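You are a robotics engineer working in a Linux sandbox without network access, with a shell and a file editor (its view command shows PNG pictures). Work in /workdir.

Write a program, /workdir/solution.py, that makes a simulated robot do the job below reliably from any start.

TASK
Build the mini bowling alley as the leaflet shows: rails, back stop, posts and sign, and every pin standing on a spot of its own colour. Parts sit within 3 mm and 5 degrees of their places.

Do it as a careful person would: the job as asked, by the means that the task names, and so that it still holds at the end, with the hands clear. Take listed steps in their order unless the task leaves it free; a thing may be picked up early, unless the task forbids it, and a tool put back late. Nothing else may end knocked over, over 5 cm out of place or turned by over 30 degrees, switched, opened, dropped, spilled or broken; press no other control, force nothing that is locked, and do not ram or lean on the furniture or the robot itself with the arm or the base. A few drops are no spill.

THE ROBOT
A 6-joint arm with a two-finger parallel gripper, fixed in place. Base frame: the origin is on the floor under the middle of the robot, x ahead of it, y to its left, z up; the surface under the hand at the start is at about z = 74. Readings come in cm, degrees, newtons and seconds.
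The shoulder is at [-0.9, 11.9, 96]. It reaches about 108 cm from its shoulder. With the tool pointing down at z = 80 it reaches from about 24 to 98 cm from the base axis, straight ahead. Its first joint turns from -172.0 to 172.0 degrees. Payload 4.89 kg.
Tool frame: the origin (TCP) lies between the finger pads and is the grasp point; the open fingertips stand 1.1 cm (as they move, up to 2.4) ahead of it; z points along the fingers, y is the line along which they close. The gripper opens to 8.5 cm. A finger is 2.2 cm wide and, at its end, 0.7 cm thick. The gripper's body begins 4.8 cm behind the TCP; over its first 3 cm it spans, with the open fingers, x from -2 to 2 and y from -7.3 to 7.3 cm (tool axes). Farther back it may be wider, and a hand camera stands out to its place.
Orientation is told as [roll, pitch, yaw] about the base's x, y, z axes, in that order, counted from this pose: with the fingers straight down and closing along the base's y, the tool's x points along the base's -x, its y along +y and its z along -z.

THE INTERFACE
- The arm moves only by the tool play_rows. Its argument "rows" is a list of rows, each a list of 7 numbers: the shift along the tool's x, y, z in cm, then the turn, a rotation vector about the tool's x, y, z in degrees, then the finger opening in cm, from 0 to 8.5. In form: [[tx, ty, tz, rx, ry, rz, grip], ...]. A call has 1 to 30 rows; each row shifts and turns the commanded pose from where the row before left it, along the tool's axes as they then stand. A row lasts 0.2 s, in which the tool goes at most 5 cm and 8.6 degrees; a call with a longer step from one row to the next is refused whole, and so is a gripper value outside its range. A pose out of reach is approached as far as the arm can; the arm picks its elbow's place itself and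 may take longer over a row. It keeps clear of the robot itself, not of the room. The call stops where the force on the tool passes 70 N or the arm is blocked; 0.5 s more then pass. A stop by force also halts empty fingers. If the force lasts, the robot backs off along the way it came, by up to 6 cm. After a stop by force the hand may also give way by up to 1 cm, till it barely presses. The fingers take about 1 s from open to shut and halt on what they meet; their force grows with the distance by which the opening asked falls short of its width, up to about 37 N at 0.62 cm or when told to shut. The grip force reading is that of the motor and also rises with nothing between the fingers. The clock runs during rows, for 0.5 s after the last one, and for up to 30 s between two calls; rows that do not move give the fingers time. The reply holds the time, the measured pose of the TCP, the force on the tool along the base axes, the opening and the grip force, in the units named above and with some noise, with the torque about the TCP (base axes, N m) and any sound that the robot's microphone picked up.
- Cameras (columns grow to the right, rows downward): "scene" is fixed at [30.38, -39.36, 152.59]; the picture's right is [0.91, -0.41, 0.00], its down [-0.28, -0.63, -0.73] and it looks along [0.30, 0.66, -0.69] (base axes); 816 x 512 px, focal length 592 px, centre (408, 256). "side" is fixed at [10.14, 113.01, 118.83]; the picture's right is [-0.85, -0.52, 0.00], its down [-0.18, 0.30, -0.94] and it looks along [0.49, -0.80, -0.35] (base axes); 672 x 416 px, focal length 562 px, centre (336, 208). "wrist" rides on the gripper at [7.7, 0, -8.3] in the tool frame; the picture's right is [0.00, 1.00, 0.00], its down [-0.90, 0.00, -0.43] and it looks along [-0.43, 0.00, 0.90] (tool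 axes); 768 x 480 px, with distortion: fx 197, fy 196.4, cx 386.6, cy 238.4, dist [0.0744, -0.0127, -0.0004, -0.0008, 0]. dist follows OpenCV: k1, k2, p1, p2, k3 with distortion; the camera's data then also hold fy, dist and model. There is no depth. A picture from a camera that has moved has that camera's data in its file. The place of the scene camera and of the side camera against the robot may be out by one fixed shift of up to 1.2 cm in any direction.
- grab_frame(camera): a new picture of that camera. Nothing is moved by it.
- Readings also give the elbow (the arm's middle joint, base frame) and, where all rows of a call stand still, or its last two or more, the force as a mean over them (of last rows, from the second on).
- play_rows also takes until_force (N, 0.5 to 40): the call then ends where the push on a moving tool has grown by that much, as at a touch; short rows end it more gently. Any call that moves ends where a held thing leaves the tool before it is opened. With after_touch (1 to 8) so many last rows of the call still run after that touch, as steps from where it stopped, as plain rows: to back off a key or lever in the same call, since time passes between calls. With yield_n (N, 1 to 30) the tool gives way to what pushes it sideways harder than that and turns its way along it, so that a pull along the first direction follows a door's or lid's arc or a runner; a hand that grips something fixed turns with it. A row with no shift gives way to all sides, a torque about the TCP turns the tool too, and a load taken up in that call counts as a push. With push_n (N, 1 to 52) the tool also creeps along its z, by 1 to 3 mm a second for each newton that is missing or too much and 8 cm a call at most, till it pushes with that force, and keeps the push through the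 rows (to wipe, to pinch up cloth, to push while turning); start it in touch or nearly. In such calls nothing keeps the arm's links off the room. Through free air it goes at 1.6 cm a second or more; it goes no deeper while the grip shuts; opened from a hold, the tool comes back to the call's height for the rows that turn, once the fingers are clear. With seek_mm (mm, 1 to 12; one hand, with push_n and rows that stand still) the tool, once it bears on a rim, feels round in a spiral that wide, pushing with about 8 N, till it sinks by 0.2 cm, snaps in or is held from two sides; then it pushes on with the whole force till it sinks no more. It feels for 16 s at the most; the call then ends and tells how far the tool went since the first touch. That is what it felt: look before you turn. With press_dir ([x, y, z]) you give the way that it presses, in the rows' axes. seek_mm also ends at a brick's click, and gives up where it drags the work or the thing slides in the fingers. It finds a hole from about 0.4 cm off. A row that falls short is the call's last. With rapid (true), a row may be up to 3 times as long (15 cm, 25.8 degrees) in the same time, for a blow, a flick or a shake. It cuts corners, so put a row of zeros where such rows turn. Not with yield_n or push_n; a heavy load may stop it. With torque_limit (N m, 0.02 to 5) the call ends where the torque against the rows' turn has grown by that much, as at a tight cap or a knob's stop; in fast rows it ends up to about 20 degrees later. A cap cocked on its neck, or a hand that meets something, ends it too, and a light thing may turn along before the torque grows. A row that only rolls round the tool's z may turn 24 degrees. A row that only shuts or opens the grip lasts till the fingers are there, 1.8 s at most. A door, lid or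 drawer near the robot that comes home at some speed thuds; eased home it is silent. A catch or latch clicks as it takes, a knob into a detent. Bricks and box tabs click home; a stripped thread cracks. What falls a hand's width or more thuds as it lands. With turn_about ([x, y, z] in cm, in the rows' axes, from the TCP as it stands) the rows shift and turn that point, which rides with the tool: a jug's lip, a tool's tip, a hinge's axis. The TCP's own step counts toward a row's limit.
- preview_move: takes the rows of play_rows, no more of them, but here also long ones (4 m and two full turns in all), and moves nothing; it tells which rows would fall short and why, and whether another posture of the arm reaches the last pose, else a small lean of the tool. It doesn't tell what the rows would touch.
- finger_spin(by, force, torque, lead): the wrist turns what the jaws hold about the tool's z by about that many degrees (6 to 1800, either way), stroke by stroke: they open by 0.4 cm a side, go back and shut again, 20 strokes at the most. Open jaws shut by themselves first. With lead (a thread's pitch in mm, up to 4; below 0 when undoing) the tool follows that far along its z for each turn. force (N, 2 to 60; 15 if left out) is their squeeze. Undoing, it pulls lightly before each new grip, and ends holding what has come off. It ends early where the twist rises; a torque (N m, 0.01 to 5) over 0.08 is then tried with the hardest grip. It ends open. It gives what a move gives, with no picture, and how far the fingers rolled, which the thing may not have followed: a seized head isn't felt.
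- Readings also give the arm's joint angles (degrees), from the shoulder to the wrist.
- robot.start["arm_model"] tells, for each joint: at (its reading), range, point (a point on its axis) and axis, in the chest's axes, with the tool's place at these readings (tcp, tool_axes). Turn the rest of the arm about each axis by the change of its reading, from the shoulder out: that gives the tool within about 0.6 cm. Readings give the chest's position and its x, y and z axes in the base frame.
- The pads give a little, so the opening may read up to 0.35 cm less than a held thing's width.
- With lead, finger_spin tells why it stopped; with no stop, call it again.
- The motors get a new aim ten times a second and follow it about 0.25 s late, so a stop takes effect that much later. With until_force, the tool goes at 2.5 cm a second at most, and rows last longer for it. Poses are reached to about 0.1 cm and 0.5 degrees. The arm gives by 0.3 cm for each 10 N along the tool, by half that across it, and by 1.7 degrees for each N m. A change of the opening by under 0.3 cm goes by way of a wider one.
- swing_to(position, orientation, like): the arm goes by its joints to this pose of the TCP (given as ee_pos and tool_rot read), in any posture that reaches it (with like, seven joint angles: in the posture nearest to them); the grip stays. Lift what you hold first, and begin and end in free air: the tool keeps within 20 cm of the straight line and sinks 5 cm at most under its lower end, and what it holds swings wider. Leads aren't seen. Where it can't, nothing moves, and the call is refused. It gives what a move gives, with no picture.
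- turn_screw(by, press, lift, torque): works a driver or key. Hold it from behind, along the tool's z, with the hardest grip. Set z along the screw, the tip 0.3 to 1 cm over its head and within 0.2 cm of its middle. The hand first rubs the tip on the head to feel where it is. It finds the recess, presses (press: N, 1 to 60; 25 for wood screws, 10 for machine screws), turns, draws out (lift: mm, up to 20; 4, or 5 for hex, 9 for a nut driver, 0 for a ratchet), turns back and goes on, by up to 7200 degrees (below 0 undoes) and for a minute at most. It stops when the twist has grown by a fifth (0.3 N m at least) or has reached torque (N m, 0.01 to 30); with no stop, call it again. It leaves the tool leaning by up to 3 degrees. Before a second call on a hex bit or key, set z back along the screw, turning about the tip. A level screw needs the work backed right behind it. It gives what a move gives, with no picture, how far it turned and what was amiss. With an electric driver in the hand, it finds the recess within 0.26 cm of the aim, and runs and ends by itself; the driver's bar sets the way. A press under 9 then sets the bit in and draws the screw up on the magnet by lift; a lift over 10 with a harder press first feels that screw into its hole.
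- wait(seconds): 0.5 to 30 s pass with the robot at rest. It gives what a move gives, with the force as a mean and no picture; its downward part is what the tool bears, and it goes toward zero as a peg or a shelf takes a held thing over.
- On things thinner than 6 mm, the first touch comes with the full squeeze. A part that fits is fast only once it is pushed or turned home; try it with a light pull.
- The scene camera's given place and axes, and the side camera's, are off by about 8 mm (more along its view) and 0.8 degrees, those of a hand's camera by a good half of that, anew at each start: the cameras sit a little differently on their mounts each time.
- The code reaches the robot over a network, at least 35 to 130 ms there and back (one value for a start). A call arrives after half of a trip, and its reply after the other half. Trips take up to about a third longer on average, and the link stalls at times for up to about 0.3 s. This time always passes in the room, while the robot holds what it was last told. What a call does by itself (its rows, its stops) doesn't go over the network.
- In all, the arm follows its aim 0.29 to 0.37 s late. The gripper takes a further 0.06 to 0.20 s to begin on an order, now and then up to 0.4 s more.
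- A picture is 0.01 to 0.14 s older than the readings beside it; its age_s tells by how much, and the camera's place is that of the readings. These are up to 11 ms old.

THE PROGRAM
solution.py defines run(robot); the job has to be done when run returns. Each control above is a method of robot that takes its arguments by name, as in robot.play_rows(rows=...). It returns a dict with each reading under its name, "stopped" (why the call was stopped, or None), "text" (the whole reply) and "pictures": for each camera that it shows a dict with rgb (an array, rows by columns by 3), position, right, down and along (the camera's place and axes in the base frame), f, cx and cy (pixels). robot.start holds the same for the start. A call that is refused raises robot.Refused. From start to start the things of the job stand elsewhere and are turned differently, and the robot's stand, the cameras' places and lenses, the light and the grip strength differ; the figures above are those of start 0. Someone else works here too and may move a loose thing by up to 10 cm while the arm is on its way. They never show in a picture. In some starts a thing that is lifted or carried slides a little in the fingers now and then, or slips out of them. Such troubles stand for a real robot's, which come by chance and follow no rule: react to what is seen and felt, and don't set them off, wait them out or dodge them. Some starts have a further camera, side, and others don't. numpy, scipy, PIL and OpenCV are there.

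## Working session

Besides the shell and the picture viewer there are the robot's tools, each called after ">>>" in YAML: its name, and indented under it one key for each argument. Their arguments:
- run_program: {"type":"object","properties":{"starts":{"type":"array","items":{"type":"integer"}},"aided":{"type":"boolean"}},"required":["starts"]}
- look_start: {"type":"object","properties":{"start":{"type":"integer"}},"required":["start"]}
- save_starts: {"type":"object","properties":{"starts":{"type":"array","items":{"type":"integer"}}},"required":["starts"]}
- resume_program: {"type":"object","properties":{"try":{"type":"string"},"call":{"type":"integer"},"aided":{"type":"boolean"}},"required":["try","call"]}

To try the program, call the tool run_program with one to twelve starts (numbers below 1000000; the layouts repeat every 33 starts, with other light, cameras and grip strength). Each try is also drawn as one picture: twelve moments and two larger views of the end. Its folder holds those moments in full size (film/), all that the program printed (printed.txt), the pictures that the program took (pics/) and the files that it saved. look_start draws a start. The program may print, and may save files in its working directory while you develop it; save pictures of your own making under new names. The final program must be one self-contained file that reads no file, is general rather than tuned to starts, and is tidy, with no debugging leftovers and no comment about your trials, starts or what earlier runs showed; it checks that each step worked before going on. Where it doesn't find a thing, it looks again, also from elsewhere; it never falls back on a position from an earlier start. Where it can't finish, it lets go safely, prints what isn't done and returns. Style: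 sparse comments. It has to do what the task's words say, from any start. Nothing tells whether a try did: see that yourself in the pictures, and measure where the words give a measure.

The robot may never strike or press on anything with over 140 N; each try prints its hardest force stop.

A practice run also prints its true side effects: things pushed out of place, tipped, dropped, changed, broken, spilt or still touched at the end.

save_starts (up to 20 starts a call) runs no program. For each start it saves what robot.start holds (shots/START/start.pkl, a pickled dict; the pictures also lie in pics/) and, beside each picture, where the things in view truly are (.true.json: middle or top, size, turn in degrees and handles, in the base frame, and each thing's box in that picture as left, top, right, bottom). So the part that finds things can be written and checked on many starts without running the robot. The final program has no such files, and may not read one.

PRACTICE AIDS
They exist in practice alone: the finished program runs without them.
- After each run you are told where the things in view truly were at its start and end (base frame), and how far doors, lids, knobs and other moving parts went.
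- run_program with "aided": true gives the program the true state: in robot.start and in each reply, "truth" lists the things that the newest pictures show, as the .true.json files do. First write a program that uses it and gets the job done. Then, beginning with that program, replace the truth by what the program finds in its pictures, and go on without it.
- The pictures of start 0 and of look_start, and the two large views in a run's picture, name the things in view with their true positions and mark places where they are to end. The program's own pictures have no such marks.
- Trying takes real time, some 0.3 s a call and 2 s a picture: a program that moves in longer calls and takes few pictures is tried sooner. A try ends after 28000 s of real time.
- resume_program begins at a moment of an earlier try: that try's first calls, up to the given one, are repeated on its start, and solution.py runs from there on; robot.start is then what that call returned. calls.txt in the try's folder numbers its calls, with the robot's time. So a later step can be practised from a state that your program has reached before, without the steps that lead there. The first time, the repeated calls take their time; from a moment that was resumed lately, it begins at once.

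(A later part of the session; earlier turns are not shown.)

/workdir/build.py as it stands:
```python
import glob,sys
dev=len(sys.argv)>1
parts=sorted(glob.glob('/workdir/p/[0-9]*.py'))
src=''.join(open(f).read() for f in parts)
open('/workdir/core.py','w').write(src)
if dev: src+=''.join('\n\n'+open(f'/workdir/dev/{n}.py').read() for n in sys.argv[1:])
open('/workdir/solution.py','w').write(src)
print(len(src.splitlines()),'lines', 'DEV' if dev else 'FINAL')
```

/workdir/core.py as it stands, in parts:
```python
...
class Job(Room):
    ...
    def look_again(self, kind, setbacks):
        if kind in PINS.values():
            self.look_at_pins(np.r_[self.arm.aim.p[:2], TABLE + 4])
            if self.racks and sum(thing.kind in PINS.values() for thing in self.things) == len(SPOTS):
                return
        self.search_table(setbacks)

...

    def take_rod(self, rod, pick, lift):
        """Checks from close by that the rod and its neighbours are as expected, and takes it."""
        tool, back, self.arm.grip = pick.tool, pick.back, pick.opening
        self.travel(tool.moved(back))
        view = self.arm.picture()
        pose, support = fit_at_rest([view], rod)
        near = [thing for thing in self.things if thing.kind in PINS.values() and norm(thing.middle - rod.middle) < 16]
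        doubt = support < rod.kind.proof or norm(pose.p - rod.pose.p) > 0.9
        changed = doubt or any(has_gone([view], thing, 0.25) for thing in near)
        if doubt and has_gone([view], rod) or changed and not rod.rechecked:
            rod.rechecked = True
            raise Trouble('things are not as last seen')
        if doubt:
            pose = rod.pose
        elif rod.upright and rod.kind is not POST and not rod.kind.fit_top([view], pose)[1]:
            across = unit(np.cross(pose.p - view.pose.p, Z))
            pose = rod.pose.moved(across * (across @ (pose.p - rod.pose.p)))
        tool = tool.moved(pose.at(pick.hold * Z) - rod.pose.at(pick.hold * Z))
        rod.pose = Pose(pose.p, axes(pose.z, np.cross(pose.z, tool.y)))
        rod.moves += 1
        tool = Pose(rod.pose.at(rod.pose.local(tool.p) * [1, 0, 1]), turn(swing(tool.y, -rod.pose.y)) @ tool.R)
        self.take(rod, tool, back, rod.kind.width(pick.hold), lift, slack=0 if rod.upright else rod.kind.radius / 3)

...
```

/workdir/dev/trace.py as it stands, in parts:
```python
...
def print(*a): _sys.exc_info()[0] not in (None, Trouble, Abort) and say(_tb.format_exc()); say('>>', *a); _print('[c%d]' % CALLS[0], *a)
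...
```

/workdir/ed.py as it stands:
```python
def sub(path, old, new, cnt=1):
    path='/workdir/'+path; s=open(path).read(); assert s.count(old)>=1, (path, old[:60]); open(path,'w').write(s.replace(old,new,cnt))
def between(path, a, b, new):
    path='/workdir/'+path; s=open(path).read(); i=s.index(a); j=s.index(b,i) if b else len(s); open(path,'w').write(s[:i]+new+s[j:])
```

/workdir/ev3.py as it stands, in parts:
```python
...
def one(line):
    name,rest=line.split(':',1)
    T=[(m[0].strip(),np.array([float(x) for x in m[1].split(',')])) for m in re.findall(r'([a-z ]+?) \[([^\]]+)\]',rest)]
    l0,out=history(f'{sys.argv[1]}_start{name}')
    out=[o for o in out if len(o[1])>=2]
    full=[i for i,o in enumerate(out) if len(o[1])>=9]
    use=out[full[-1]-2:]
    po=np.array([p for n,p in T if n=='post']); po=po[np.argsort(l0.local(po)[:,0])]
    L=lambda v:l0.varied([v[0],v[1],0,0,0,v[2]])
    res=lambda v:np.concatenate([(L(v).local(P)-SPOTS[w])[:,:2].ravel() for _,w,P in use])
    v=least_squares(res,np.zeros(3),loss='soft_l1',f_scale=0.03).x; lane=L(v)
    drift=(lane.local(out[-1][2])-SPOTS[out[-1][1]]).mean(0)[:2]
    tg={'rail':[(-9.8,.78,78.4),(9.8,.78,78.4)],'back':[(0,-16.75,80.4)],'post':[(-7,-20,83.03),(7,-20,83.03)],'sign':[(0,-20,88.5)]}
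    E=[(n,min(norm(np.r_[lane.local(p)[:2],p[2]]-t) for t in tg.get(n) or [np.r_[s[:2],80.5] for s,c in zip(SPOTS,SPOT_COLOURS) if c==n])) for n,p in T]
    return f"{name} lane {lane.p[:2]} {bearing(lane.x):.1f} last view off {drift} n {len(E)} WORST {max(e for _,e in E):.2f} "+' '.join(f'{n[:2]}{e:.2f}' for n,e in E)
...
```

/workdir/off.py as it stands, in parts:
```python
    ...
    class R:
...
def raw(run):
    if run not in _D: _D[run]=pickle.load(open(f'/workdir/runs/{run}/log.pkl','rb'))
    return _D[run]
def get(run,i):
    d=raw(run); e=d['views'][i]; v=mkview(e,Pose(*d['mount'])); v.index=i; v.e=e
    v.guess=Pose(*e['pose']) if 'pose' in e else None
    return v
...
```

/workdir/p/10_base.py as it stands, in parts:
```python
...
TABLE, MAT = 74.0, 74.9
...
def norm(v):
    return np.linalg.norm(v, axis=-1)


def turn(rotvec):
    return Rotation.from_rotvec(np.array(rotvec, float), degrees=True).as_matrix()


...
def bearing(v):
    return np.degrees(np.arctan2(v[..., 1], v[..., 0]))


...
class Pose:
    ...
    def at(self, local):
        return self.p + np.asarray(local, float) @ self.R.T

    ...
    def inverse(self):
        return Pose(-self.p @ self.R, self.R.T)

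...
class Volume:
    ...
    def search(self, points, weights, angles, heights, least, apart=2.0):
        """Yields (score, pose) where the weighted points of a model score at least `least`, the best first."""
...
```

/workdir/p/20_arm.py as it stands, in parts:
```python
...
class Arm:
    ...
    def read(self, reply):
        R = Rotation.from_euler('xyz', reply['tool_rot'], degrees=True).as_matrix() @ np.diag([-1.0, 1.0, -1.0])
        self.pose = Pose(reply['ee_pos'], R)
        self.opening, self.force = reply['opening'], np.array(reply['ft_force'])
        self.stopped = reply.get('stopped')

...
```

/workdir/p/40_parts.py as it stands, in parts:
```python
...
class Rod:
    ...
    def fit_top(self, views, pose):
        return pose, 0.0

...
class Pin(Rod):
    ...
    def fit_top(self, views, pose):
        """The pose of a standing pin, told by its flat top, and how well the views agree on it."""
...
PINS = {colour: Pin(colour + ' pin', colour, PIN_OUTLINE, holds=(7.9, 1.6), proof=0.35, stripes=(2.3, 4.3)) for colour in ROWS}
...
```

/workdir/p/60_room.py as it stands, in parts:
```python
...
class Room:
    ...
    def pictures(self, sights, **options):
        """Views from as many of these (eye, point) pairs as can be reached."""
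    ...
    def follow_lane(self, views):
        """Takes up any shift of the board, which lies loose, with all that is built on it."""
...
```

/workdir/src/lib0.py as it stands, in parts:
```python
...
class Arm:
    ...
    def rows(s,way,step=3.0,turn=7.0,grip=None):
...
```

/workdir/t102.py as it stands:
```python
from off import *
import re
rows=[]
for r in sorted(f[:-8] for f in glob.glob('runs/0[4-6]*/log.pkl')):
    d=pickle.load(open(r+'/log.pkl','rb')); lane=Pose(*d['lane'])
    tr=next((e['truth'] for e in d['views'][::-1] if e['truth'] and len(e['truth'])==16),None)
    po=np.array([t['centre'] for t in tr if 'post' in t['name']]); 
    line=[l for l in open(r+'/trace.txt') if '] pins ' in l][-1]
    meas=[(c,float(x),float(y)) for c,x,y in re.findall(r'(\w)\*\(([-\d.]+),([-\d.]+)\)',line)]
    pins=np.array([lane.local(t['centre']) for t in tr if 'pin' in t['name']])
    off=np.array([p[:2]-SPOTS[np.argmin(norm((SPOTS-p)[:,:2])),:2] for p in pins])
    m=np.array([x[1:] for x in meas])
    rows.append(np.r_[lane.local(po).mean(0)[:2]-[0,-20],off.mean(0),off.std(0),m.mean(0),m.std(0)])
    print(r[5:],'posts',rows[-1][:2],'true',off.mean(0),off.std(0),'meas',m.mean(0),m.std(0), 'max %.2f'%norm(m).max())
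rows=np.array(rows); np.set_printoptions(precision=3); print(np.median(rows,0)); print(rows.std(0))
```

```bash
cd /workdir && python - <<'E'
s=open('ev3.py').read()
s=s.replace("    tg={'rail'","""    yaw=45*round(bearing(l0.x)/45)
    true=np.round((l0.p[:2]-[2.4,1])/5)*5+[2.4,1] if yaw==0 else min(np.array([(44.8,-50.5),(37.75,-57.58),(57.58,37.73)]),key=lambda p:norm(p-l0.p[:2]))
    if norm(true-l0.p[:2])<.2: lane=Pose(np.r_[true,76.3],turn(yaw*Z))@l0.inverse()@lane
    else: name+=' (start not snapped)'
    tg={'rail'""")
open('ev3.py','w').write(s)
E
python ev3.py 064 < res064.txt | grep WORST; python ev3.py 063 < res063.txt | grep WORST; python t102.py; grep -n "def lower" -A22 p/70_job.py; grep -n "def release" -A16 p/70_job.py; sed -n 60,146p p/20_arm.py
```

```text
405 lane [57.31 16.02] 0.1 last view off [-0.04  0.  ] n 16 WORST 0.19 ra0.19 ra0.19 ba0.18 po0.09 po0.10 si0.07 re0.13 ye0.15 ye0.15 gr0.13 gr0.05 gr0.18 bl0.09 bl0.05 bl0.08 bl0.04
408 lane [57.41 21.  ] -0.0 last view off [-0.01 -0.  ] n 16 WORST 0.22 ra0.12 ra0.02 ba0.10 po0.03 po0.09 si0.01 re0.21 ye0.13 ye0.06 gr0.16 gr0.22 gr0.02 bl0.05 bl0.19 bl0.19 bl0.04
411 lane [57.41 16.01] 0.1 last view off [-0.  0.] n 16 WORST 0.24 ra0.12 ra0.10 ba0.04 po0.09 po0.04 si0.03 re0.22 ye0.14 ye0.24 gr0.12 gr0.22 gr0.04 bl0.04 bl0.14 bl0.08 bl0.13
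400 lane [57.48 37.6 ] 45.1 last view off [-0.    0.02] n 16 WORST 0.26 ra0.09 ra0.05 ba0.05 po0.06 po0.08 si0.13 re0.16 ye0.03 ye0.08 gr0.26 gr0.04 gr0.09 bl0.03 bl0.10 bl0.09 bl0.09
401 lane [ 44.62 -50.34] -45.0 last view off [ 0.04 -0.04] n 16 WORST 0.17 ra0.07 ra0.02 ba0.02 po0.08 po0.09 si0.02 re0.08 ye0.08 ye0.17 gr0.02 gr0.07 gr0.09 bl0.04 bl0.04 bl0.07 bl0.12
402 lane [57.13 20.95] -0.5 last view off [0.02 0.  ] n 16 WORST 0.16 ra0.04 ra0.07 ba0.08 po0.06 po0.05 si0.07 re0.16 ye0.09 ye0.16 gr0.05 gr0.08 gr0.14 bl0.11 bl0.14 bl0.06 bl0.09
060_start353 posts [0.05 0.05] true [-0.03 -0.03] [0.04 0.06] meas [-0.06  0.01] [0.04 0.05] max 0.12
060_start354 posts [-0.03  0.07] true [3.82 3.56] [11.45 10.72] meas [-0.04  0.02] [0.07 0.09] max 0.19
060_start356 posts [0.05 0.05] true [-0.01 -0.06] [0.06 0.07] meas [-0.03 -0.  ] [0.06 0.06] max 0.22
299:    def lower(self, goal, force, gentle=1.0):
300-        """Lowers the load till it bears, slowly over the last stretch. Returns how far above the goal it stopped."""
301-        if self.arm.aim.p[2] < goal.p[2] + gentle or self.arm.move(goal.moved(gentle * Z), step=0.5, force=force):
302-            self.arm.move(goal.moved(-0.5 * Z), step=0.2, force=force)
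303-        if not self.gripping:
304-            raise Trouble('it slipped out')
305-        return self.arm.pose.p[2] - goal.p[2]
306-
307-    def release(self, back, margin=1.7):
308-        thing, self.held = self.held, None
309-        thing.pose = self.load
310-        self.arm.hand(min(self.gauge + margin, 8.5))
311-        self.arm.move(self.arm.aim.moved(back), step=1.5)
312-
313-    def let_go(self):
314-        """Puts back what the hand still holds, and draws the hand clear."""
315-        self.arm.play(np.zeros((2, 6)))
316-        if self.held and self.gripping:
317-            try:
318-                self.go(self.arm.aim.moved(4 * Z))
319-                self.travel(self.origin.moved(6 * Z))
320-                self.lower(self.origin, 6)
321-            except Trouble:
307:    def release(self, back, margin=1.7):
308-        thing, self.held = self.held, None
309-        thing.pose = self.load
310-        self.arm.hand(min(self.gauge + margin, 8.5))
311-        self.arm.move(self.arm.aim.moved(back), step=1.5)
312-
313-    def let_go(self):
314-        """Puts back what the hand still holds, and draws the hand clear."""
315-        self.arm.play(np.zeros((2, 6)))
316-        if self.held and self.gripping:
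317-            try:
318-                self.go(self.arm.aim.moved(4 * Z))
319-                self.travel(self.origin.moved(6 * Z))
320-                self.lower(self.origin, 6)
321-            except Trouble:
322-                self.arm.move(self.arm.aim.moved(-20 * Z), force=5)
323-            self.release(-4 * self.arm.aim.z)
        stretch = norm(np.cross(housing - self.base, side))
        spare = np.minimum(self.span[1] - stretch, stretch - self.span[0])
        spare = np.minimum(spare, 40 * (0.88 - np.abs((z * side).sum(-1))))
        roll = np.degrees(np.arctan2((y * link).sum(-1), (y * np.cross(link, z)).sum(-1)))
        return spare, first, wrapped(roll + self.roll_zero), np.stack([centre, housing, housing - 9 * side], -2)

    def spare(self, p, R):
        spare, _, roll, _ = self.solve(p, R)
        return np.minimum(spare, (self.roll_limit - np.abs(roll)) / 2)

    def between(self, a, b, count):
        """Poses from a to b, turning the way that keeps the last joint within its range."""
        lean = swing(a.z, b.z)
        twist = rotvec_of((turn(lean) @ a.R).T @ b.R)[2]
        (_, first_a, roll_a, _), (_, first_b, roll_b, _) = self.solve(a.p, a.R), self.solve(b.p, b.R)
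        twist += 360 * np.round((roll_b - roll_a - wrapped(first_b - first_a) - twist) / 360)
        t = np.linspace(0, 1, count + 1)[1:, None]
        return a.p + t * (b.p - a.p), turn(t * lean) @ a.R @ turn(t * twist * Z), norm(lean) + abs(twist)


class Arm:
    def __init__(self, robot):
        self.robot = robot
        self.kin = Kinematics(robot.start)
        self.read(robot.start)
        self.aim, self.checks, self.grip = self.pose, 1, min(self.opening, 8.5)
        self.mount = self.pose.inverse() @ View(robot.start['pictures']['wrist']).pose

    def read(self, reply):
        R = Rotation.from_euler('xyz', reply['tool_rot'], degrees=True).as_matrix() @ np.diag([-1.0, 1.0, -1.0])
        self.pose = Pose(reply['ee_pos'], R)
        self.opening, self.force = reply['opening'], np.array(reply['ft_force'])
        self.stopped = reply.get('stopped')

    def play(self, rows, **options):
        rows = [[*map(float, row), float(self.grip)] for row in rows]
        self.read(self.robot.play_rows(rows=rows, **options))

    def move(self, *goals, step=3.0, force=None):
        """Goes straight through these poses. Returns False where a touch or a stop ended the move."""
        rows, at = [], self.aim
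        for goal in goals:
            sweep = self.kin.between(at, goal, 1)[2]
            count = int(max(norm(goal.p - at.p) / step, sweep / min(7.0, 4 * step))) + 1
            for p, R in zip(*self.kin.between(at, goal, count)[:2]):
                rows.append((np.r_[at.local(p), rotvec_of(at.R.T @ R)], Pose(p, R)))
                at = rows[-1][1]
            rows += [] if force else [(np.zeros(6), at)]
        for i in range(0, len(rows), 30):
            part = rows[i:i + 30]
            self.play([row for row, _ in part], **({'until_force': force} if force else {}))
            if self.stopped:
                self.aim = self.stop_place([self.aim] + [pose for _, pose in part]) if force else self.pose
                self.checks = min(self.checks, 3 if force else 0)
                return False
            self.aim = part[-1][1]
        if not force:
            self.settle_aim()
        return True

    def stop_place(self, way):
        places = []
        for a, b in zip(way, way[1:]):
            along = unit(b.p - a.p)
            places.append(a.moved(along * np.clip((self.pose.p - a.p) @ along, -0.5, norm(b.p - a.p))))
        return min(places, key=lambda place: norm(place.p - self.pose.p))

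    def settle_aim(self):
        """Draws the pose taken for commanded toward the measured one, which scatters about it."""
        off = np.r_[self.aim.local(self.pose.p), rotvec_of(self.aim.R.T @ self.pose.R)]
        self.checks = 1 if norm(off[:3]) > 0.45 or norm(off[3:]) > 1.0 else min(self.checks + 1, 6)
        self.aim = self.aim.varied(off / self.checks)

    def press(self, rows, push, **options):
        self.play(rows, push_n=push, press_dir=(-Z @ self.aim.R).tolist(), **options)
        self.aim, self.checks = self.pose, 0

    def feel_for_gap(self, push, width):
        self.press(np.zeros((5, 6)), push, seek_mm=width)

    def stroke(self, shift, push):
        self.press([np.r_[shift @ self.aim.R / 15, 0, 0, 0]] * 15, push)

    def hand(self, opening):
        self.grip = opening
        self.play(np.zeros((1, 6)))
Traceback (most recent call last):
  File "/workdir/t102.py", line 8, in <module>
    line=[l for l in open(r+'/trace.txt') if '] pins ' in l][-1]
         ~~~~~~~~~~~~~~~~~~~~~~~~~~~~~~~~~~~~~~~~~~~~~~~~~~~^^^^
IndexError: list index out of range
```

```bash
cd /workdir; cat > t103.py <<'E'
import re,glob,numpy as np
np.set_printoptions(precision=3,suppress=True)
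take,load,meas,tries,rep=[],[],[],[],0
fs=sorted(glob.glob('runs/05[0-9]_*/trace.txt')+glob.glob('runs/04[3-5]_*/trace.txt'))
for f in fs:
    L=open(f).read().split('\n'); last=None
    for i,l in enumerate(L):
        m=re.search(r' e\[([^\]]+)\]',l)
        if m and re.search(r'take \w+ pin',l):
            tilt=float(re.search(r'tilt (\d+)/',l)[1]); last=tilt
            p=np.array(re.search(r'pin \[([^\]]+)\]',l)[1].split(),float)
            rep+= abs(p[0])<8 and -14<p[1]<0 and abs(p[2])<.3
            if tilt==0: take.append(np.array(m[1].split(),float))
        if m and re.search(r'load \w+ pin',l):
            load.append(np.r_[np.array(m[1].split(),float),last])
            n=0
            while 'lower' in L[i+1+n]: n+=1
            tries.append(n)
    P=[l for l in L if '] pins ' in l]
    if P: meas+=[(float(x),float(y)) for x,y in re.findall(r'\*\(([-\d.]+),([-\d.]+)\)',P[-1])]
take,load,meas=map(np.array,(take,load,meas))
rs=lambda a:1.48*np.median(np.abs(a-np.median(a,0)),0)
print(len(fs),'repicks',rep)
print('take',len(take),np.median(take,0),rs(take))
for t in sorted(set(load[:,3])): a=load[load[:,3]==t,:3]; print('load tilt',t,len(a),np.median(a,0),rs(a),np.percentile(np.hypot(*a[:,:2].T),[50,90,97]))
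print('meas',len(meas),meas.mean(0),meas.std(0),np.percentile(np.hypot(*meas.T),[50,75,90,97,100]))
print('tries',np.bincount(tries))
E
python t103.py; sed -n 268,298p p/70_job.py
```

```text
39 repicks 32
take 314 [0.02 0.06 0.05] [0.044 0.044 0.   ]
load tilt 0.0 310 [0.015 0.04  0.   ] [0.052 0.059 0.044] [0.076 0.142 0.178]
load tilt 15.0 58 [0.005 0.03  0.   ] [0.037 0.074 0.044] [0.066 0.121 0.395]
load tilt 30.0 12 [-0.015  0.02   0.01 ] [0.096 0.052 0.03 ] [0.069 0.157 0.224]
load tilt 31.0 1 [-0.1  -0.05 -0.11] [0. 0. 0.] [0.112 0.112 0.112]
load tilt 44.0 11 [-0.01 -0.01  0.01] [0.089 0.192 0.163] [0.126 0.661 0.674]
load tilt 45.0 24 [0.02 0.02 0.01] [0.052 0.052 0.052] [0.087 0.164 0.18 ]
load tilt 54.0 4 [0.015 0.015 0.065] [0.059 0.007 0.03 ] [0.043 0.114 0.135]
load tilt 55.0 8 [-0.01   0.     0.055] [0.052 0.059 0.052] [0.055 0.119 0.162]
load tilt 65.0 1 [0.05 0.05 0.15] [0. 0. 0.] [0.071 0.071 0.071]
load tilt 90.0 6 [ 0.025  0.035 -0.025] [0.03  0.052 0.037] [0.067 0.117 0.119]
load tilt 115.0 5 [ 0.02  0.01 -0.1 ] [0.044 0.03  0.133] [0.041 0.059 0.062]
load tilt 116.0 1 [0.06 0.09 0.15] [0. 0. 0.] [0.108 0.108 0.108]
load tilt 130.0 3 [ 0.02  0.05 -0.02] [0.059 0.059 0.044] [0.086 0.234 0.26 ]
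load tilt 131.0 1 [ 0.04  0.2  -0.15] [0. 0. 0.] [0.204 0.204 0.204]
load tilt 136.0 1 [-0.43  0.06 -0.33] [0. 0. 0.] [0.434 0.434 0.434]
meas 390 [-0.008 -0.004] [0.072 0.074] [0.091 0.122 0.156 0.179 0.202]
tries [  5 329  63  25  12  11   1]

    def take(self, thing, tool, back, gauge, lift, slack=0, grazing=False, rise=0 * Z):
        """Goes in from `back` beside this pose of the tool, grips the thing where it is `gauge` thick, and lifts it."""
        opening, self.gauge = self.arm.grip, gauge
        self.travel(tool.moved(back))
        reached = self.arm.move(tool, step=0.5, force=6) or norm(self.arm.pose.p - tool.p) < slack
        if grazing and norm(self.arm.pose.p - tool.p) < 0.5:
            if reached:
                self.arm.move(tool @ Pose(0.3 * Z), step=0.2, force=4)
            reached = self.arm.move(self.arm.aim @ Pose(0.12 * Z))
        if reached:
            met = thing.pose.inverse() @ self.arm.pose
            self.arm.hand(0)
            if norm(rise) > 0.1:
                self.arm.move(self.arm.aim.moved(rise), step=0.8)
        if not reached or not self.gripping:
            self.misses.append(tool)
            self.arm.hand(opening)
            self.go(self.arm.aim.moved(back))
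            raise Trouble('it was not between the fingers' if reached else 'the hand met something on its way in')
        meant = thing.pose.inverse() @ tool
        self.held, self.origin, thing.place = thing, self.arm.aim, None
        self.grip = Pose(met.p - meant.y * meant.local(met.p)[1], meant.R @ turn(rotvec_of(meant.R.T @ met.R) * Y))
        self.first_sight = self.arm.picture(), self.load
        if lift:
            self.go(self.arm.aim.moved(lift * Z), step=1.2)

    @property
    def gripping(self):
        return abs(self.arm.opening - self.gauge) < 0.36
```

```bash
cd /workdir && ls runs/*/log.pkl | tr '\n' ' '; grep -n "^PINS" -A3 p/40_parts.py; grep -n "def find_circle" -A36 p/*.py | cut -d- -f3- | head -50; cat > t104.py <<'E'
from off import *
from multiprocessing import Pool
def one(f):
    run=f.split('/')[1]; d=raw(run); rows=[]
    if d.get('lane') is None: return rows
    lane=Pose(*d['lane'])
    for i,e in enumerate(d['views']):
        if not e['truth'] or e['tag'] not in ('take_rod','set_pin','look_at_pins'): continue
        v=get(run,i)
        for t in e['truth']:
            if 'pin' in t['name'] and t['tilt']==0:
                c=np.array(t['centre']); floor={79.1:MAT,78.2:TABLE,80.5:lane.p[2]}.get(round(c[2],1))
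                if floor is None or norm(c-v.pose.p)>32: continue
                k=PINS[t['name'].split()[0]]; p=Pose([c[0],c[1],floor])
                q,s=k.fit_top([v],p)
                if s:
                    w=p.at(k.length*Z)-v.pose.p
                    rows.append(np.r_[(q.p-p.p)[:2],w,c[:2],floor,list(PINS).index(k.colour),('take_rod','set_pin','look_at_pins').index(e['tag']),bearing(lane.x),int(run.split('start')[1])])
    return rows
with Pool(4) as P: R=np.array(sum(P.map(one,sorted(glob.glob('runs/0[3-6]*/log.pkl'))),[]))
np.save('tops.npy',R); print(R.shape)
E
timeout 500 python t104.py; nproc
```

```text
runs/004_start0/log.pkl runs/005_start0/log.pkl runs/007_start0/log.pkl runs/008_start0/log.pkl runs/013_start13/log.pkl runs/013_start2/log.pkl runs/013_start20/log.pkl runs/013_start25/log.pkl runs/013_start28/log.pkl runs/013_start4/log.pkl runs/013_start8/log.pkl runs/013_start9/log.pkl runs/015_start0/log.pkl runs/015_start13/log.pkl runs/015_start25/log.pkl runs/015_start8/log.pkl runs/031_start59/log.pkl runs/032_start59/log.pkl runs/033_start59/log.pkl runs/060_start353/log.pkl runs/060_start354/log.pkl runs/060_start356/log.pkl runs/061_start364/log.pkl runs/061_start366/log.pkl runs/061_start369/log.pkl runs/062_start364/log.pkl runs/062_start366/log.pkl runs/062_start369/log.pkl 529:PINS = {colour: Pin(colour + ' pin', colour, PIN_OUTLINE, holds=(7.9, 1.6), proof=0.35, stripes=(2.3, 4.3)) for colour in ROWS}
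530-POST = Post('post', 'wood', [(0, 0), (0.4, 0), (0.5, 0.15), (0.5, 13.35), (0.4, 13.5), (0, 13.5)], holds=(10.8, 12.4, 8.8),
531-            proof=0.7)
532-RAIL = Panel('rail', [(-19.2, 6.1), (-6.7, 6.1), (2.9, 3.1), (19.2, 3.1)], ends=(-19.24, 18.6),
p/10_base.py:308:def find_circle(view, centre, radius, spans, least=0.7, slack=0.1):
    """The middle of a level disc near `centre`, at the same height, or None."""
    ring = heading(np.arange(0, 360, 7.5))
    design = np.c_[ring[:, :2], np.ones(len(ring))]
    centre = np.array(centre, float)
    for span in spans:
        radii = np.linspace(radius - span, radius + span, 31)
        pixels = view.pixel(centre + ring[:, None] * radii[:, None])
        if sample(view.clear, pixels).min() < 0.99:
            return None
        colours = sample(view.rgb, pixels)
        inner, outer = np.median(colours[:, :4].mean(1), 0), colours[:, -4:].mean(1, keepdims=True)
        contrast = norm(inner - outer)
        inside = np.clip(((colours - outer) * (inner - outer)).sum(-1) / (contrast ** 2 + 1), -0.1, 1.1)
        edge = radii[0] + (inside.sum(1) - 0.5) * (radii[1] - radii[0])
        weight = usable = (contrast[:, 0] > 18).astype(float)
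        for _ in range(5):
            fit = np.linalg.lstsq(np.r_[design * weight[:, None], [Z]], np.r_[edge * weight, radius], rcond=None)[0]
            miss = np.abs(design @ fit - edge)
            weight = usable / np.sqrt(1 + (miss / 0.03) ** 2)
        centre[:2] += fit[:2]
    return centre if np.mean(usable * (miss < 0.07)) > least and abs(fit[2] - radius) < slack else None
(1017, 12)
2
```

```bash
cd /workdir && grep -n "^PIN_OUTLINE" -A3 p/40_parts.py; cat > t105.py <<'E'
import numpy as np
np.set_printoptions(precision=3,suppress=True,linewidth=200)
R=np.load('tops.npy'); R=R[np.hypot(R[:,0],R[:,1])<.3]
def fit(R):
    t=R[:,2:4]/-R[:,4:5]; n=len(R)
    A=np.r_[np.c_[t[:,0],np.ones(n),np.zeros(n)],np.c_[t[:,1],np.zeros(n),np.ones(n)]]; b=np.r_[R[:,0],R[:,1]]
    x=np.linalg.lstsq(A,b,rcond=None)[0]; return n,'mean',R[:,:2].mean(0),'tan',t.mean(0),'dz,bx,by',x,'rms %.3f -> %.3f'%(np.sqrt(np.mean(b**2)),(A@x-b).std())
print(*fit(R))
for s in sorted(set(R[:,11])): print(int(s),*fit(R[R[:,11]==s]))
for c in range(4): print('col',c,*fit(R[R[:,8]==c]))
for c in range(3): print('tag',c,*fit(R[R[:,9]==c]))
for f in (74,74.9,76.3): print('floor',f,*fit(R[abs(R[:,7]-f)<.3]))
E
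python t105.py
```

```text
527:PIN_OUTLINE = [(0, 0), (1.3, 0), (1.43, 0.15), (1.48, 4.0), (1.42, 4.6), (1.27, 5.2), (1.03, 5.85), (0.82, 6.4),
528-               (0.74, 6.85), (0.74, 7.25), (0.9, 7.27), (0.9, 8.4), (0.82, 8.5), (0, 8.5)]
529-PINS = {colour: Pin(colour + ' pin', colour, PIN_OUTLINE, holds=(7.9, 1.6), proof=0.35, stripes=(2.3, 4.3)) for colour in ROWS}
530-POST = Post('post', 'wood', [(0, 0), (0.4, 0), (0.5, 0.15), (0.5, 13.35), (0.4, 13.5), (0, 13.5)], holds=(10.8, 12.4, 8.8),
1017 mean [-0.008  0.044] tan [-0.036 -0.081] dz,bx,by [-0.021 -0.009  0.042] rms 0.055 -> 0.044
353 115 mean [0.011 0.035] tan [-0.113 -0.192] dz,bx,by [0.006 0.011 0.036] rms 0.047 -> 0.040
354 292 mean [-0.021  0.036] tan [0.116 0.095] dz,bx,by [-0.025 -0.018  0.038] rms 0.057 -> 0.047
356 205 mean [0.004 0.051] tan [-0.041 -0.155] dz,bx,by [-0.009  0.003  0.05 ] rms 0.054 -> 0.040
364 212 mean [-0.003  0.044] tan [-0.107 -0.124] dz,bx,by [-0.029 -0.006  0.041] rms 0.053 -> 0.040
366 5 mean [-0.02   0.091] tan [ 0.367 -0.601] dz,bx,by [-0.04  -0.005  0.067] rms 0.075 -> 0.031
369 188 mean [-0.02   0.051] tan [-0.152 -0.142] dz,bx,by [-0.027 -0.024  0.047] rms 0.061 -> 0.046
col 0 459 mean [-0.013  0.052] tan [-0.053 -0.17 ] dz,bx,by [-0.027 -0.015  0.047] rms 0.060 -> 0.045
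col 1 331 mean [-0.002  0.039] tan [-0.032 -0.038] dz,bx,by [-0.012 -0.003  0.038] rms 0.051 -> 0.042
col 2 151 mean [-0.002  0.038] tan [-0.011  0.017] dz,bx,by [-0.014 -0.002  0.038] rms 0.052 -> 0.044
col 3 76 mean [-0.018  0.028] tan [-0.008  0.079] dz,bx,by [-0.031 -0.018  0.03 ] rms 0.048 -> 0.039
tag 0 191 mean [0.002 0.048] tan [ 0.059 -0.203] dz,bx,by [-0.017  0.003  0.045] rms 0.058 -> 0.046
tag 1 147 mean [-0.004  0.045] tan [-0.163 -0.38 ] dz,bx,by [-0.006 -0.005  0.043] rms 0.057 -> 0.048
tag 2 679 mean [-0.012  0.042] tan [-0.036  0.018] dz,bx,by [-0.028 -0.013  0.042] rms 0.054 -> 0.042
floor 74 35 mean [-0.004  0.025] tan [0.191 0.127] dz,bx,by [-0.003 -0.004  0.026] rms 0.055 -> 0.052
floor 74.9 152 mean [0.002 0.043] tan [-0.014 -0.068] dz,bx,by [-0.009  0.002  0.042] rms 0.051 -> 0.041
floor 76.3 830 mean [-0.01   0.045] tan [-0.05  -0.092] dz,bx,by [-0.027 -0.012  0.042] rms 0.056 -> 0.044
```

```bash
cd /workdir && python - <<'E'
import re,glob,numpy as np
np.set_printoptions(precision=3,suppress=True)
D={}
for f in sorted(glob.glob('runs/05[0-9]_*/trace.txt')+glob.glob('runs/04[0-5]_*/trace.txt')):
    s=open(f).read(); m=re.search(r'\] lane \[[^\]]+\] (\S+)',s)
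    if not m: continue
    yaw=45*round(float(m[1])/45)
    for l in s.split('\n'):
        m=re.search(r' e\[([^\]]+)\]',l)
        if not m: continue
        k='post' if '] post e' in l else 'sign' if 'panel sign' in l else 'back' if 'panel back' in l else 'pin' if re.search(r'take \w+ pin.*tilt 0/',l) else None
        if k: D.setdefault((k,yaw),[]).append(np.array(m[1].split(),float))
for k,v in sorted(D.items()):
    v=np.array(v); v=v[np.abs(v[:,:2]).max(1)<.25]; print(k,len(v),v.mean(0),v.std(0))
E
```

```text
('back', -45) 18 [ 0.024 -0.094  0.016] [0.023 0.031 0.029]
('back', 0) 125 [ 0.036 -0.079 -0.005] [0.031 0.034 0.04 ]
('back', 45) 6 [ 0.018 -0.063  0.007] [0.024 0.036 0.018]
('pin', -45) 55 [0.021 0.041 0.063] [0.044 0.054 0.047]
('pin', 0) 318 [0.016 0.062 0.051] [0.042 0.047 0.038]
('pin', 45) 15 [0.019 0.054 0.039] [0.053 0.049 0.032]
('post', -45) 12 [-0.022  0.024 -0.08 ] [0.031 0.047 0.023]
('post', 0) 83 [-0.003  0.034 -0.12 ] [0.026 0.027 0.038]
('post', 45) 4 [-0.025  0.018 -0.095] [0.011 0.042 0.015]
('sign', -45) 18 [ 0.021 -0.006  0.081] [0.046 0.03  0.035]
('sign', 0) 124 [-0.006  0.008  0.06 ] [0.042 0.044 0.041]
('sign', 45) 6 [0.038 0.022 0.045] [0.034 0.033 0.037]
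```

```bash
cd /workdir && grep -n "look_at_lane" p/*.py; sed -n 323,332p p/70_job.py; cat > e29.py <<'E'
from ed import sub as S
S('p/60_room.py','''    def follow_lane(self, views):
        """Takes up any shift of the board, which lies loose, with all that is built on it."""''','''    def follow_lane(self, views, noise=1.0):
        """Takes up any shift of the board, which lies loose, with all that is built on it."""''')
S('p/60_room.py','noise = 1 + len(covered) / 4','noise += len(covered) / 4')
S('p/70_job.py','if self.follow_lane(self.pictures([(hub + self.lane.R @ eye, hub)])):','if self.follow_lane(self.pictures([(hub + self.lane.R @ eye, hub)]), noise=0):')
S('dev/trace.py',"lambda j, r, l0, v: l0 is not","lambda j, r, l0, v, **k: l0 is not")
S('dev/trace.py',"lambda j, v: j.lane)","lambda j, v, **k: j.lane)")
E
python e29.py && python build.py && diff solution.py final_v16.py; python -c "import solution"
```

```text
p/70_job.py:57:            self.look_at_lane()
p/70_job.py:172:    def look_at_lane(self):
            self.release(-4 * self.arm.aim.z)
        elif self.held:
            self.things.remove(self.held)
            self.held = None
        self.arm.move(self.arm.aim.moved(max(TABLE + 14 - self.arm.aim.p[2], 0) * Z), force=10)

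    def best_setting(self, poses, grip, rise, opening):
        """Of these poses for a thing, the one that leaves the hand most room, as (room, pose)."""
        held, self.held = self.held, None
        others, self.things = self.things, [thing for thing in self.things if thing is not held]
2239 lines FINAL
1496c1496
<     def follow_lane(self, views, noise=1.0):
---
>     def follow_lane(self, views):
1506c1506
<         noise += len(covered) / 4
---
>         noise = 1 + len(covered) / 4
1688c1688
<             if self.follow_lane(self.pictures([(hub + self.lane.R @ eye, hub)]), noise=0):
---
>             if self.follow_lane(self.pictures([(hub + self.lane.R @ eye, hub)])):
```

```bash
cd /workdir && python - <<'E'
from ed import sub as S
S('p/60_room.py','def follow_lane(self, views, noise=1.0):','def follow_lane(self, views, leeway=1.0):')
S('p/60_room.py','noise += len(covered) / 4','leeway += len(covered) / 4')
S('p/60_room.py','0.08 * noise','0.08 * leeway'); S('p/60_room.py','0.3 * noise','0.3 * leeway')
S('p/70_job.py','noise=0)','leeway=0)')
E
python build.py; python -c "import solution"; grep -n "noise" solution.py; grep -n "#" solution.py | grep -v -- "-----" | cut -c1-170; head -22 solution.py; grep -n -i -E "trial|\bstarts?\b|debug|earlier" solution.py | cut -c1-150; awk 'length>130' solution.py | wc -l; cp solution.py final_v17.py
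```

```text
2239 lines FINAL
24:# A fit to too few or too poor pictures may also fail in the numerics.
1219:        # Among the spots, only a steep view gets past the sign, the back stop and the other pins.
1534:# Where a panel that fell flat is laid so that a finger gets under its top edge: on the rear block, or on the rails' slopes.
1537:# How far behind a lying rod's axis the fingertips come down to roll it, and how far the hand leans; the best first.
1568:            return  # the back stop locks the rails in
1589:    # ---- looking
1780:    # ---- taking and letting go
1853:    # ---- rails, back stop and sign
1978:    # ---- posts and pins
2145:            # Other pins behind it can mislead, so a second view has to agree.
2202:        # From the lane's side, the camera sees the post's foot against the mat.
"""Builds the mini bowling alley: rails, back stop, posts, sign, then the pins from the rear row to the front.

Lengths are in cm and angles in degrees. The lane's frame lies in the middle of the board's face, with y toward the
foul line and z up.
"""
import itertools
from collections import namedtuple

import cv2
import numpy as np
from scipy.ndimage import find_objects, label, uniform_filter1d
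from scipy.optimize import least_squares
from scipy.spatial.transform import Rotation

X, Y, Z = np.eye(3)
TABLE, MAT = 74.0, 74.9
ROWS = ('blue', 'green', 'yellow', 'red')


class Trouble(Exception):
    """A step that could not be done."""

291:def robust_solve(design, target, scale, prior, start):
292:    """Least squares that shrugs off outliers; `prior` is how far each unknown, begun at `start`, may stray."""
296:        v = np.linalg.lstsq(A, np.r_[target * weight / scale, -np.asarray(start) / prior], rcond=None)[0]
363:    def __init__(self, start):
364:        model = start['arm_model']
365:        chest = Pose(start['chest position'], np.array(start['chest axes']).T)
412:        self.kin = Kinematics(robot.start)
413:        self.read(robot.start)
415:        self.mount = self.pose.inverse() @ View(robot.start['pictures']['wrist']).pose
636:        for start, edge, slope, after in zip(self.outline, edges, slopes, np.r_[slopes[1:], 90]):
637:            rings += [(*(start + t * edge), slope) for t in np.linspace(0, 1, int(norm(edge) / 0.3) + 2)]
638:            rings += [(*(start + edge), a) for a in np.arange(slope, after, 12)[1:]]
1274:    """The first `count` of these things that are not just another reading of an earlier one or of these other things."""
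1361:def find_stand_end(views, level, start):
1363:    along = start + np.sign(start) * np.arange(0, 12, 0.1)
1366:        if level.local(view.pose.p)[0] / start > 1 and view.sees(points).all():
1435:    def ways(self, start, goal):
1438:            height = max(start.p[2], goal.p[2]) + rise
1439:            yield [end.moved((height - end.p[2]) * Z - pull * self.outward(end.p)) for end in (start, goal)] + [goal]
1445:        start, options = self.arm.aim, []
1447:        for way in self.ways(start, goal):
1449:                    for a, b in zip([start] + way, way)]
1450:            p, R = np.concatenate([[start.p]] + [leg[0] for leg in legs]), np.concatenate([[start.R]] + [leg[1] for leg in legs])
1454:            wanted = np.minimum(gaps[0] + 0.08 * norm(p - start.p), gaps[-1] + 0.08 * norm(p - goal.p))
1594:        views = [View(picture) for picture in self.arm.robot.start['pictures'].values()]
0
```

>>> run_program:
  starts: [431,437,454]

```text
start 431: the program ran to its end; ended at 653 s after 405 calls; force stops 0; side effects: none; picture: runs/065_start431/film.png
truly, at the start (base frame, cm): side rail middle [71.8, 26.0, 78.2], turned -90.0 degrees; side rail middle [76.0, 26.0, 78.2], turned -90.0 degrees; back stop middle [65.0, -0.5, 79.3], turned 0.0 degrees; dowel post middle [60.0, -12.5, 81.6], turned -90.0 degrees; dowel post middle [66.0, -12.5, 81.6], turned -90.0 degrees; strike sign middle [53.6, -20.1, 75.3], turned 64.0 degrees; red bottle pin middle [61.1, 60.7, 79.1], turned 63.0 degrees; yellow bottle pin middle [84.9, 56.3, 78.2], turned -101.0 degrees; yellow bottle pin middle [39.1, 62.8, 78.2], turned 42.0 degrees; green bottle pin middle [50.3, 64.7, 79.1], turned -114.0 degrees; green bottle pin middle [47.5,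 58.4, 79.1], turned 97.0 degrees; green bottle pin middle [71.0, 53.6, 79.1], turned -172.0 degrees; blue bottle pin middle [47.6, 51.4, 79.1], turned -28.0 degrees; blue bottle pin middle [54.9, 58.1, 79.1], turned 137.0 degrees; blue bottle pin middle [63.6, 54.0, 79.1], turned -68.0 degrees; blue bottle pin middle [73.0, 64.0, 79.1], turned -30.0 degrees
truly, at the end (base frame, cm): side rail middle [46.1, 26.3, 78.4], turned -90.0 degrees; side rail middle [65.7, 26.3, 78.4], turned -90.0 degrees; back stop middle [55.9, 8.7, 80.4], turned 0.0 degrees; dowel post middle [62.9, 5.5, 83.0], turned -90.0 degrees; dowel post middle [48.9, 5.5, 83.0], turned 124.0 degrees; strike sign middle [55.9, 5.5, 88.5], turned -180.0 degrees; red bottle pin middle [55.8, 24.3, 80.5], turned 78.0 degrees; yellow bottle pin middle [58.2, 20.5, 80.5], turned 109.0 degrees; yellow bottle pin middle [53.6, 20.4, 80.5], turned 27.0 degrees; green bottle pin middle [55.9, 16.5, 80.5], turned -114.0 degrees; green bottle pin middle [60.3, 16.5, 80.5], turned 37.0 degrees; green bottle pin middle [51.3, 16.4, 80.5], turned -128.0 degrees; blue bottle pin middle [49.2, 12.5, 80.5], turned -12.0 degrees; blue bottle pin middle [62.7, 12.6, 80.5], turned 121.0 degrees; blue bottle pin middle [58.0, 12.6, 80.5], turned -52.0 degrees; blue bottle pin middle [53.6, 12.6, 80.5], turned -150.0 degrees
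The bowling alley is built.

start 437: the program ran to its end; ended at 872 s after 530 calls; force stops 0; side effects: none; picture: runs/065_start437/film.png
truly, at the start (base frame, cm): side rail middle [71.8, 26.0, 78.2], turned -90.0 degrees; side rail middle [76.0, 26.0, 78.2], turned -90.0 degrees; back stop middle [65.0, -0.5, 79.3], turned 0.0 degrees; dowel post middle [60.0, -12.5, 81.6], turned -90.0 degrees; dowel post middle [66.0, -12.5, 81.6], turned -90.0 degrees; strike sign middle [65.7, -4.2, 77.6], turned 173.0 degrees; red bottle pin middle [51.7, 59.1, 79.1], turned 64.0 degrees; yellow bottle pin middle [70.2, 73.3, 75.5], turned 177.0 degrees; yellow bottle pin middle [57.4, 58.2, 79.1], turned 176.0 degrees; green bottle pin middle [46.8, 75.5, 75.5], turned 2.0 degrees; green bottle pin middle [65.1, 61.4, 79.1], turned -70.0 degrees; green bottle pin middle [71.7, 54.4, 79.1], turned -13.0 degrees; blue bottle pin middle [47.7, 51.7, 79.1], turned -11.0 degrees; blue bottle pin middle [52.5, 67.6, 79.1], turned 88.0 degrees; blue bottle pin middle [80.8, 55.3, 78.3], turned 130.0 degrees; blue bottle pin middle [60.4, 51.2, 79.1], turned -76.0 degrees
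truly, at the end (base frame, cm): side rail middle [47.7, 26.8, 78.4], turned -90.0 degrees; side rail middle [67.3, 26.7, 78.4], turned -90.0 degrees; back stop middle [57.3, 9.1, 80.4], turned 0.0 degrees; dowel post middle [64.4, 5.8, 83.0], turned -90.0 degrees; dowel post middle [50.4, 5.9, 83.0], turned -90.0 degrees; strike sign middle [57.5, 5.9, 88.5], turned 0.0 degrees; red bottle pin middle [57.5, 24.5, 80.5], turned 64.0 degrees; yellow bottle pin middle [59.8, 20.7, 80.5], turned 55.0 degrees; yellow bottle pin middle [55.1, 20.7, 80.5], turned -175.0 degrees; green bottle pin middle [61.9, 16.7, 80.5], turned 175.0 degrees; green bottle pin middle [53.0, 16.8, 80.5], turned -42.0 degrees; green bottle pin middle [57.3, 16.7, 80.5], turned -75.0 degrees; blue bottle pin middle [64.1, 12.8, 80.5], turned -86.0 degrees; blue bottle pin middle [50.7, 13.0, 80.5], turned 102.0 degrees; blue bottle pin middle [55.1, 13.0, 80.5], turned 10.0 degrees; blue bottle pin middle [59.7, 12.8, 80.5], turned 174.0 degrees
sign: a move was stopped: stopped in row 2: the held thing left the tool; the commanded pose is now the measured one
pin: a move was stopped: stopped in row 2: the held thing left the tool; the commanded pose is now the measured one
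The bowling alley is built.

start 454: the program ran to its end; ended at 791 s after 513 calls; force stops 0; side effects: none; picture: runs/065_start454/film.png
truly, at the start (base frame, cm): side rail middle [81.8, 21.0, 78.2], turned -90.0 degrees; side rail middle [86.0, 21.0, 78.2], turned -90.0 degrees; back stop middle [75.0, -5.5, 79.3], turned 0.0 degrees; dowel post middle [70.0, -17.5, 81.6], turned -90.0 degrees; dowel post middle [76.0, -17.5, 81.6], turned -90.0 degrees; strike sign middle [65.8, -12.6, 77.6], turned 0.0 degrees; red bottle pin middle [70.4, 47.8, 79.1], turned 10.0 degrees; yellow bottle pin middle [73.3, 61.8, 79.1], turned -107.0 degrees; yellow bottle pin middle [67.7, 56.3, 79.1], turned -91.0 degrees; green bottle pin middle [66.4, 62.9, 79.1], turned -48.0 degrees; green bottle pin middle [92.9, 52.3, 75.5], turned 88.0 degrees; green bottle pin middle [81.7, 62.9, 79.1], turned -177.0 degrees; blue bottle pin middle [58.3, 47.7, 79.1], turned -143.0 degrees; blue bottle pin middle [72.0, 54.3, 79.1], turned -90.0 degrees; blue bottle pin middle [65.3, 71.6, 78.2], turned -25.0 degrees; blue bottle pin middle [51.7, 57.8, 75.5], turned 90.0 degrees
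truly, at the end (base frame, cm): side rail middle [57.3, 21.7, 78.4], turned -90.0 degrees; side rail middle [77.0, 21.7, 78.4], turned -90.0 degrees; back stop middle [67.1, 4.1, 80.4], turned 0.0 degrees; dowel post middle [74.2, 0.9, 83.0], turned -90.0 degrees; dowel post middle [60.2, 0.9, 83.0], turned 120.0 degrees; strike sign middle [67.2, 0.9, 88.5], turned 0.0 degrees; red bottle pin middle [67.1, 19.5, 80.5], turned 10.0 degrees; yellow bottle pin middle [69.4, 15.7, 80.5], turned -167.0 degrees; yellow bottle pin middle [64.8, 15.7, 80.5], turned -46.0 degrees; green bottle pin middle [62.5, 11.7, 80.5], turned -33.0 degrees; green bottle pin middle [71.6, 11.9, 80.5], turned 22.0 degrees; green bottle pin middle [67.2, 12.0, 80.5], turned 15.0 degrees; blue bottle pin middle [69.4, 7.9, 80.5], turned -128.0 degrees; blue bottle pin middle [60.4, 7.9, 80.5], turned -150.0 degrees; blue bottle pin middle [65.0, 8.0, 80.5], turned -145.0 degrees; blue bottle pin middle [73.9, 8.0, 80.5], turned 84.0 degrees
back stop: a move was stopped: stopped in row 7: the held thing left the tool; the commanded pose is now the measured one
The bowling alley is built.
```

```bash
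cd /workdir && cat > res065.txt <<'E'
431: rail [46.1, 26.3, 78.4]; rail [65.7, 26.3, 78.4]; back [55.9, 8.7, 80.4]; post [62.9, 5.5, 83.0]; post [48.9, 5.5, 83.0]; sign [55.9, 5.5, 88.5]; red [55.8, 24.3, 80.5]; yellow [58.2, 20.5, 80.5]; yellow [53.6, 20.4, 80.5]; green [55.9, 16.5, 80.5]; green [60.3, 16.5, 80.5]; green [51.3, 16.4, 80.5]; blue [49.2, 12.5, 80.5]; blue [62.7, 12.6, 80.5]; blue [58.0, 12.6, 80.5]; blue [53.6, 12.6, 80.5]
437: rail [47.7, 26.8, 78.4]; rail [67.3, 26.7, 78.4]; back [57.3, 9.1, 80.4]; post [64.4, 5.8, 83.0]; post [50.4, 5.9, 83.0]; sign [57.5, 5.9, 88.5]; red [57.5, 24.5, 80.5]; yellow [59.8, 20.7, 80.5]; yellow [55.1, 20.7, 80.5]; green [61.9, 16.7, 80.5]; green [53.0, 16.8, 80.5]; green [57.3, 16.7, 80.5]; blue [64.1, 12.8, 80.5]; blue [50.7, 13.0, 80.5]; blue [55.1, 13.0, 80.5]; blue [59.7, 12.8, 80.5]
454: rail [57.3, 21.7, 78.4]; rail [77.0, 21.7, 78.4]; back [67.1, 4.1, 80.4]; post [74.2, 0.9, 83.0]; post [60.2, 0.9, 83.0]; sign [67.2, 0.9, 88.5]; red [67.1, 19.5, 80.5]; yellow [69.4, 15.7, 80.5]; yellow [64.8, 15.7, 80.5]; green [62.5, 11.7, 80.5]; green [71.6, 11.9, 80.5]; green [67.2, 12.0, 80.5]; blue [69.4, 7.9, 80.5]; blue [60.4, 7.9, 80.5]; blue [65.0, 8.0, 80.5]; blue [73.9, 8.0, 80.5]
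E
python ev.py < res065.txt; python ev3.py 065 < res065.txt | grep WORST
```

```text
431 lane 55.90 25.50 -0.0 n 16 WORST 0.16 ra0.02 ra0.02 ba0.05 po0.03 po0.03 si0.00 re0.10 ye0.10 ye0.05 gr0.02 gr0.10 gr0.16 bl0.13 bl0.05 bl0.15 bl0.05
437 lane 57.50 25.86 -0.3 n 16 WORST 0.23 ra0.11 ra0.11 ba0.11 po0.04 po0.03 si0.11 re0.17 ye0.10 ye0.15 gr0.16 gr0.11 gr0.23 bl0.17 bl0.02 bl0.08 bl0.17
454 lane 67.16 20.90 0.1 n 16 WORST 0.27 ra0.07 ra0.04 ba0.10 po0.03 po0.03 si0.01 re0.22 ye0.12 ye0.16 gr0.27 gr0.08 gr0.09 bl0.13 bl0.11 bl0.07 bl0.05
431 lane [55.88 25.53] 0.1 last view off [-0.02 -0.01] n 16 WORST 0.17 ra0.02 ra0.04 ba0.08 po0.05 po0.04 si0.03 re0.09 ye0.08 ye0.06 gr0.05 gr0.11 gr0.17 bl0.15 bl0.08 bl0.16 bl0.07
437 lane [57.5  25.84] -0.2 last view off [ 0.01 -0.01] n 16 WORST 0.22 ra0.15 ra0.12 ba0.14 po0.04 po0.06 si0.10 re0.15 ye0.08 ye0.14 gr0.15 gr0.08 gr0.22 bl0.17 bl0.02 bl0.11 bl0.15
454 lane [67.16 20.92] 0.0 last view off [-0.03 -0.01] n 16 WORST 0.29 ra0.06 ra0.04 ba0.09 po0.06 po0.05 si0.05 re0.24 ye0.14 ye0.17 gr0.29 gr0.07 gr0.08 bl0.14 bl0.14 bl0.10 bl0.04
```

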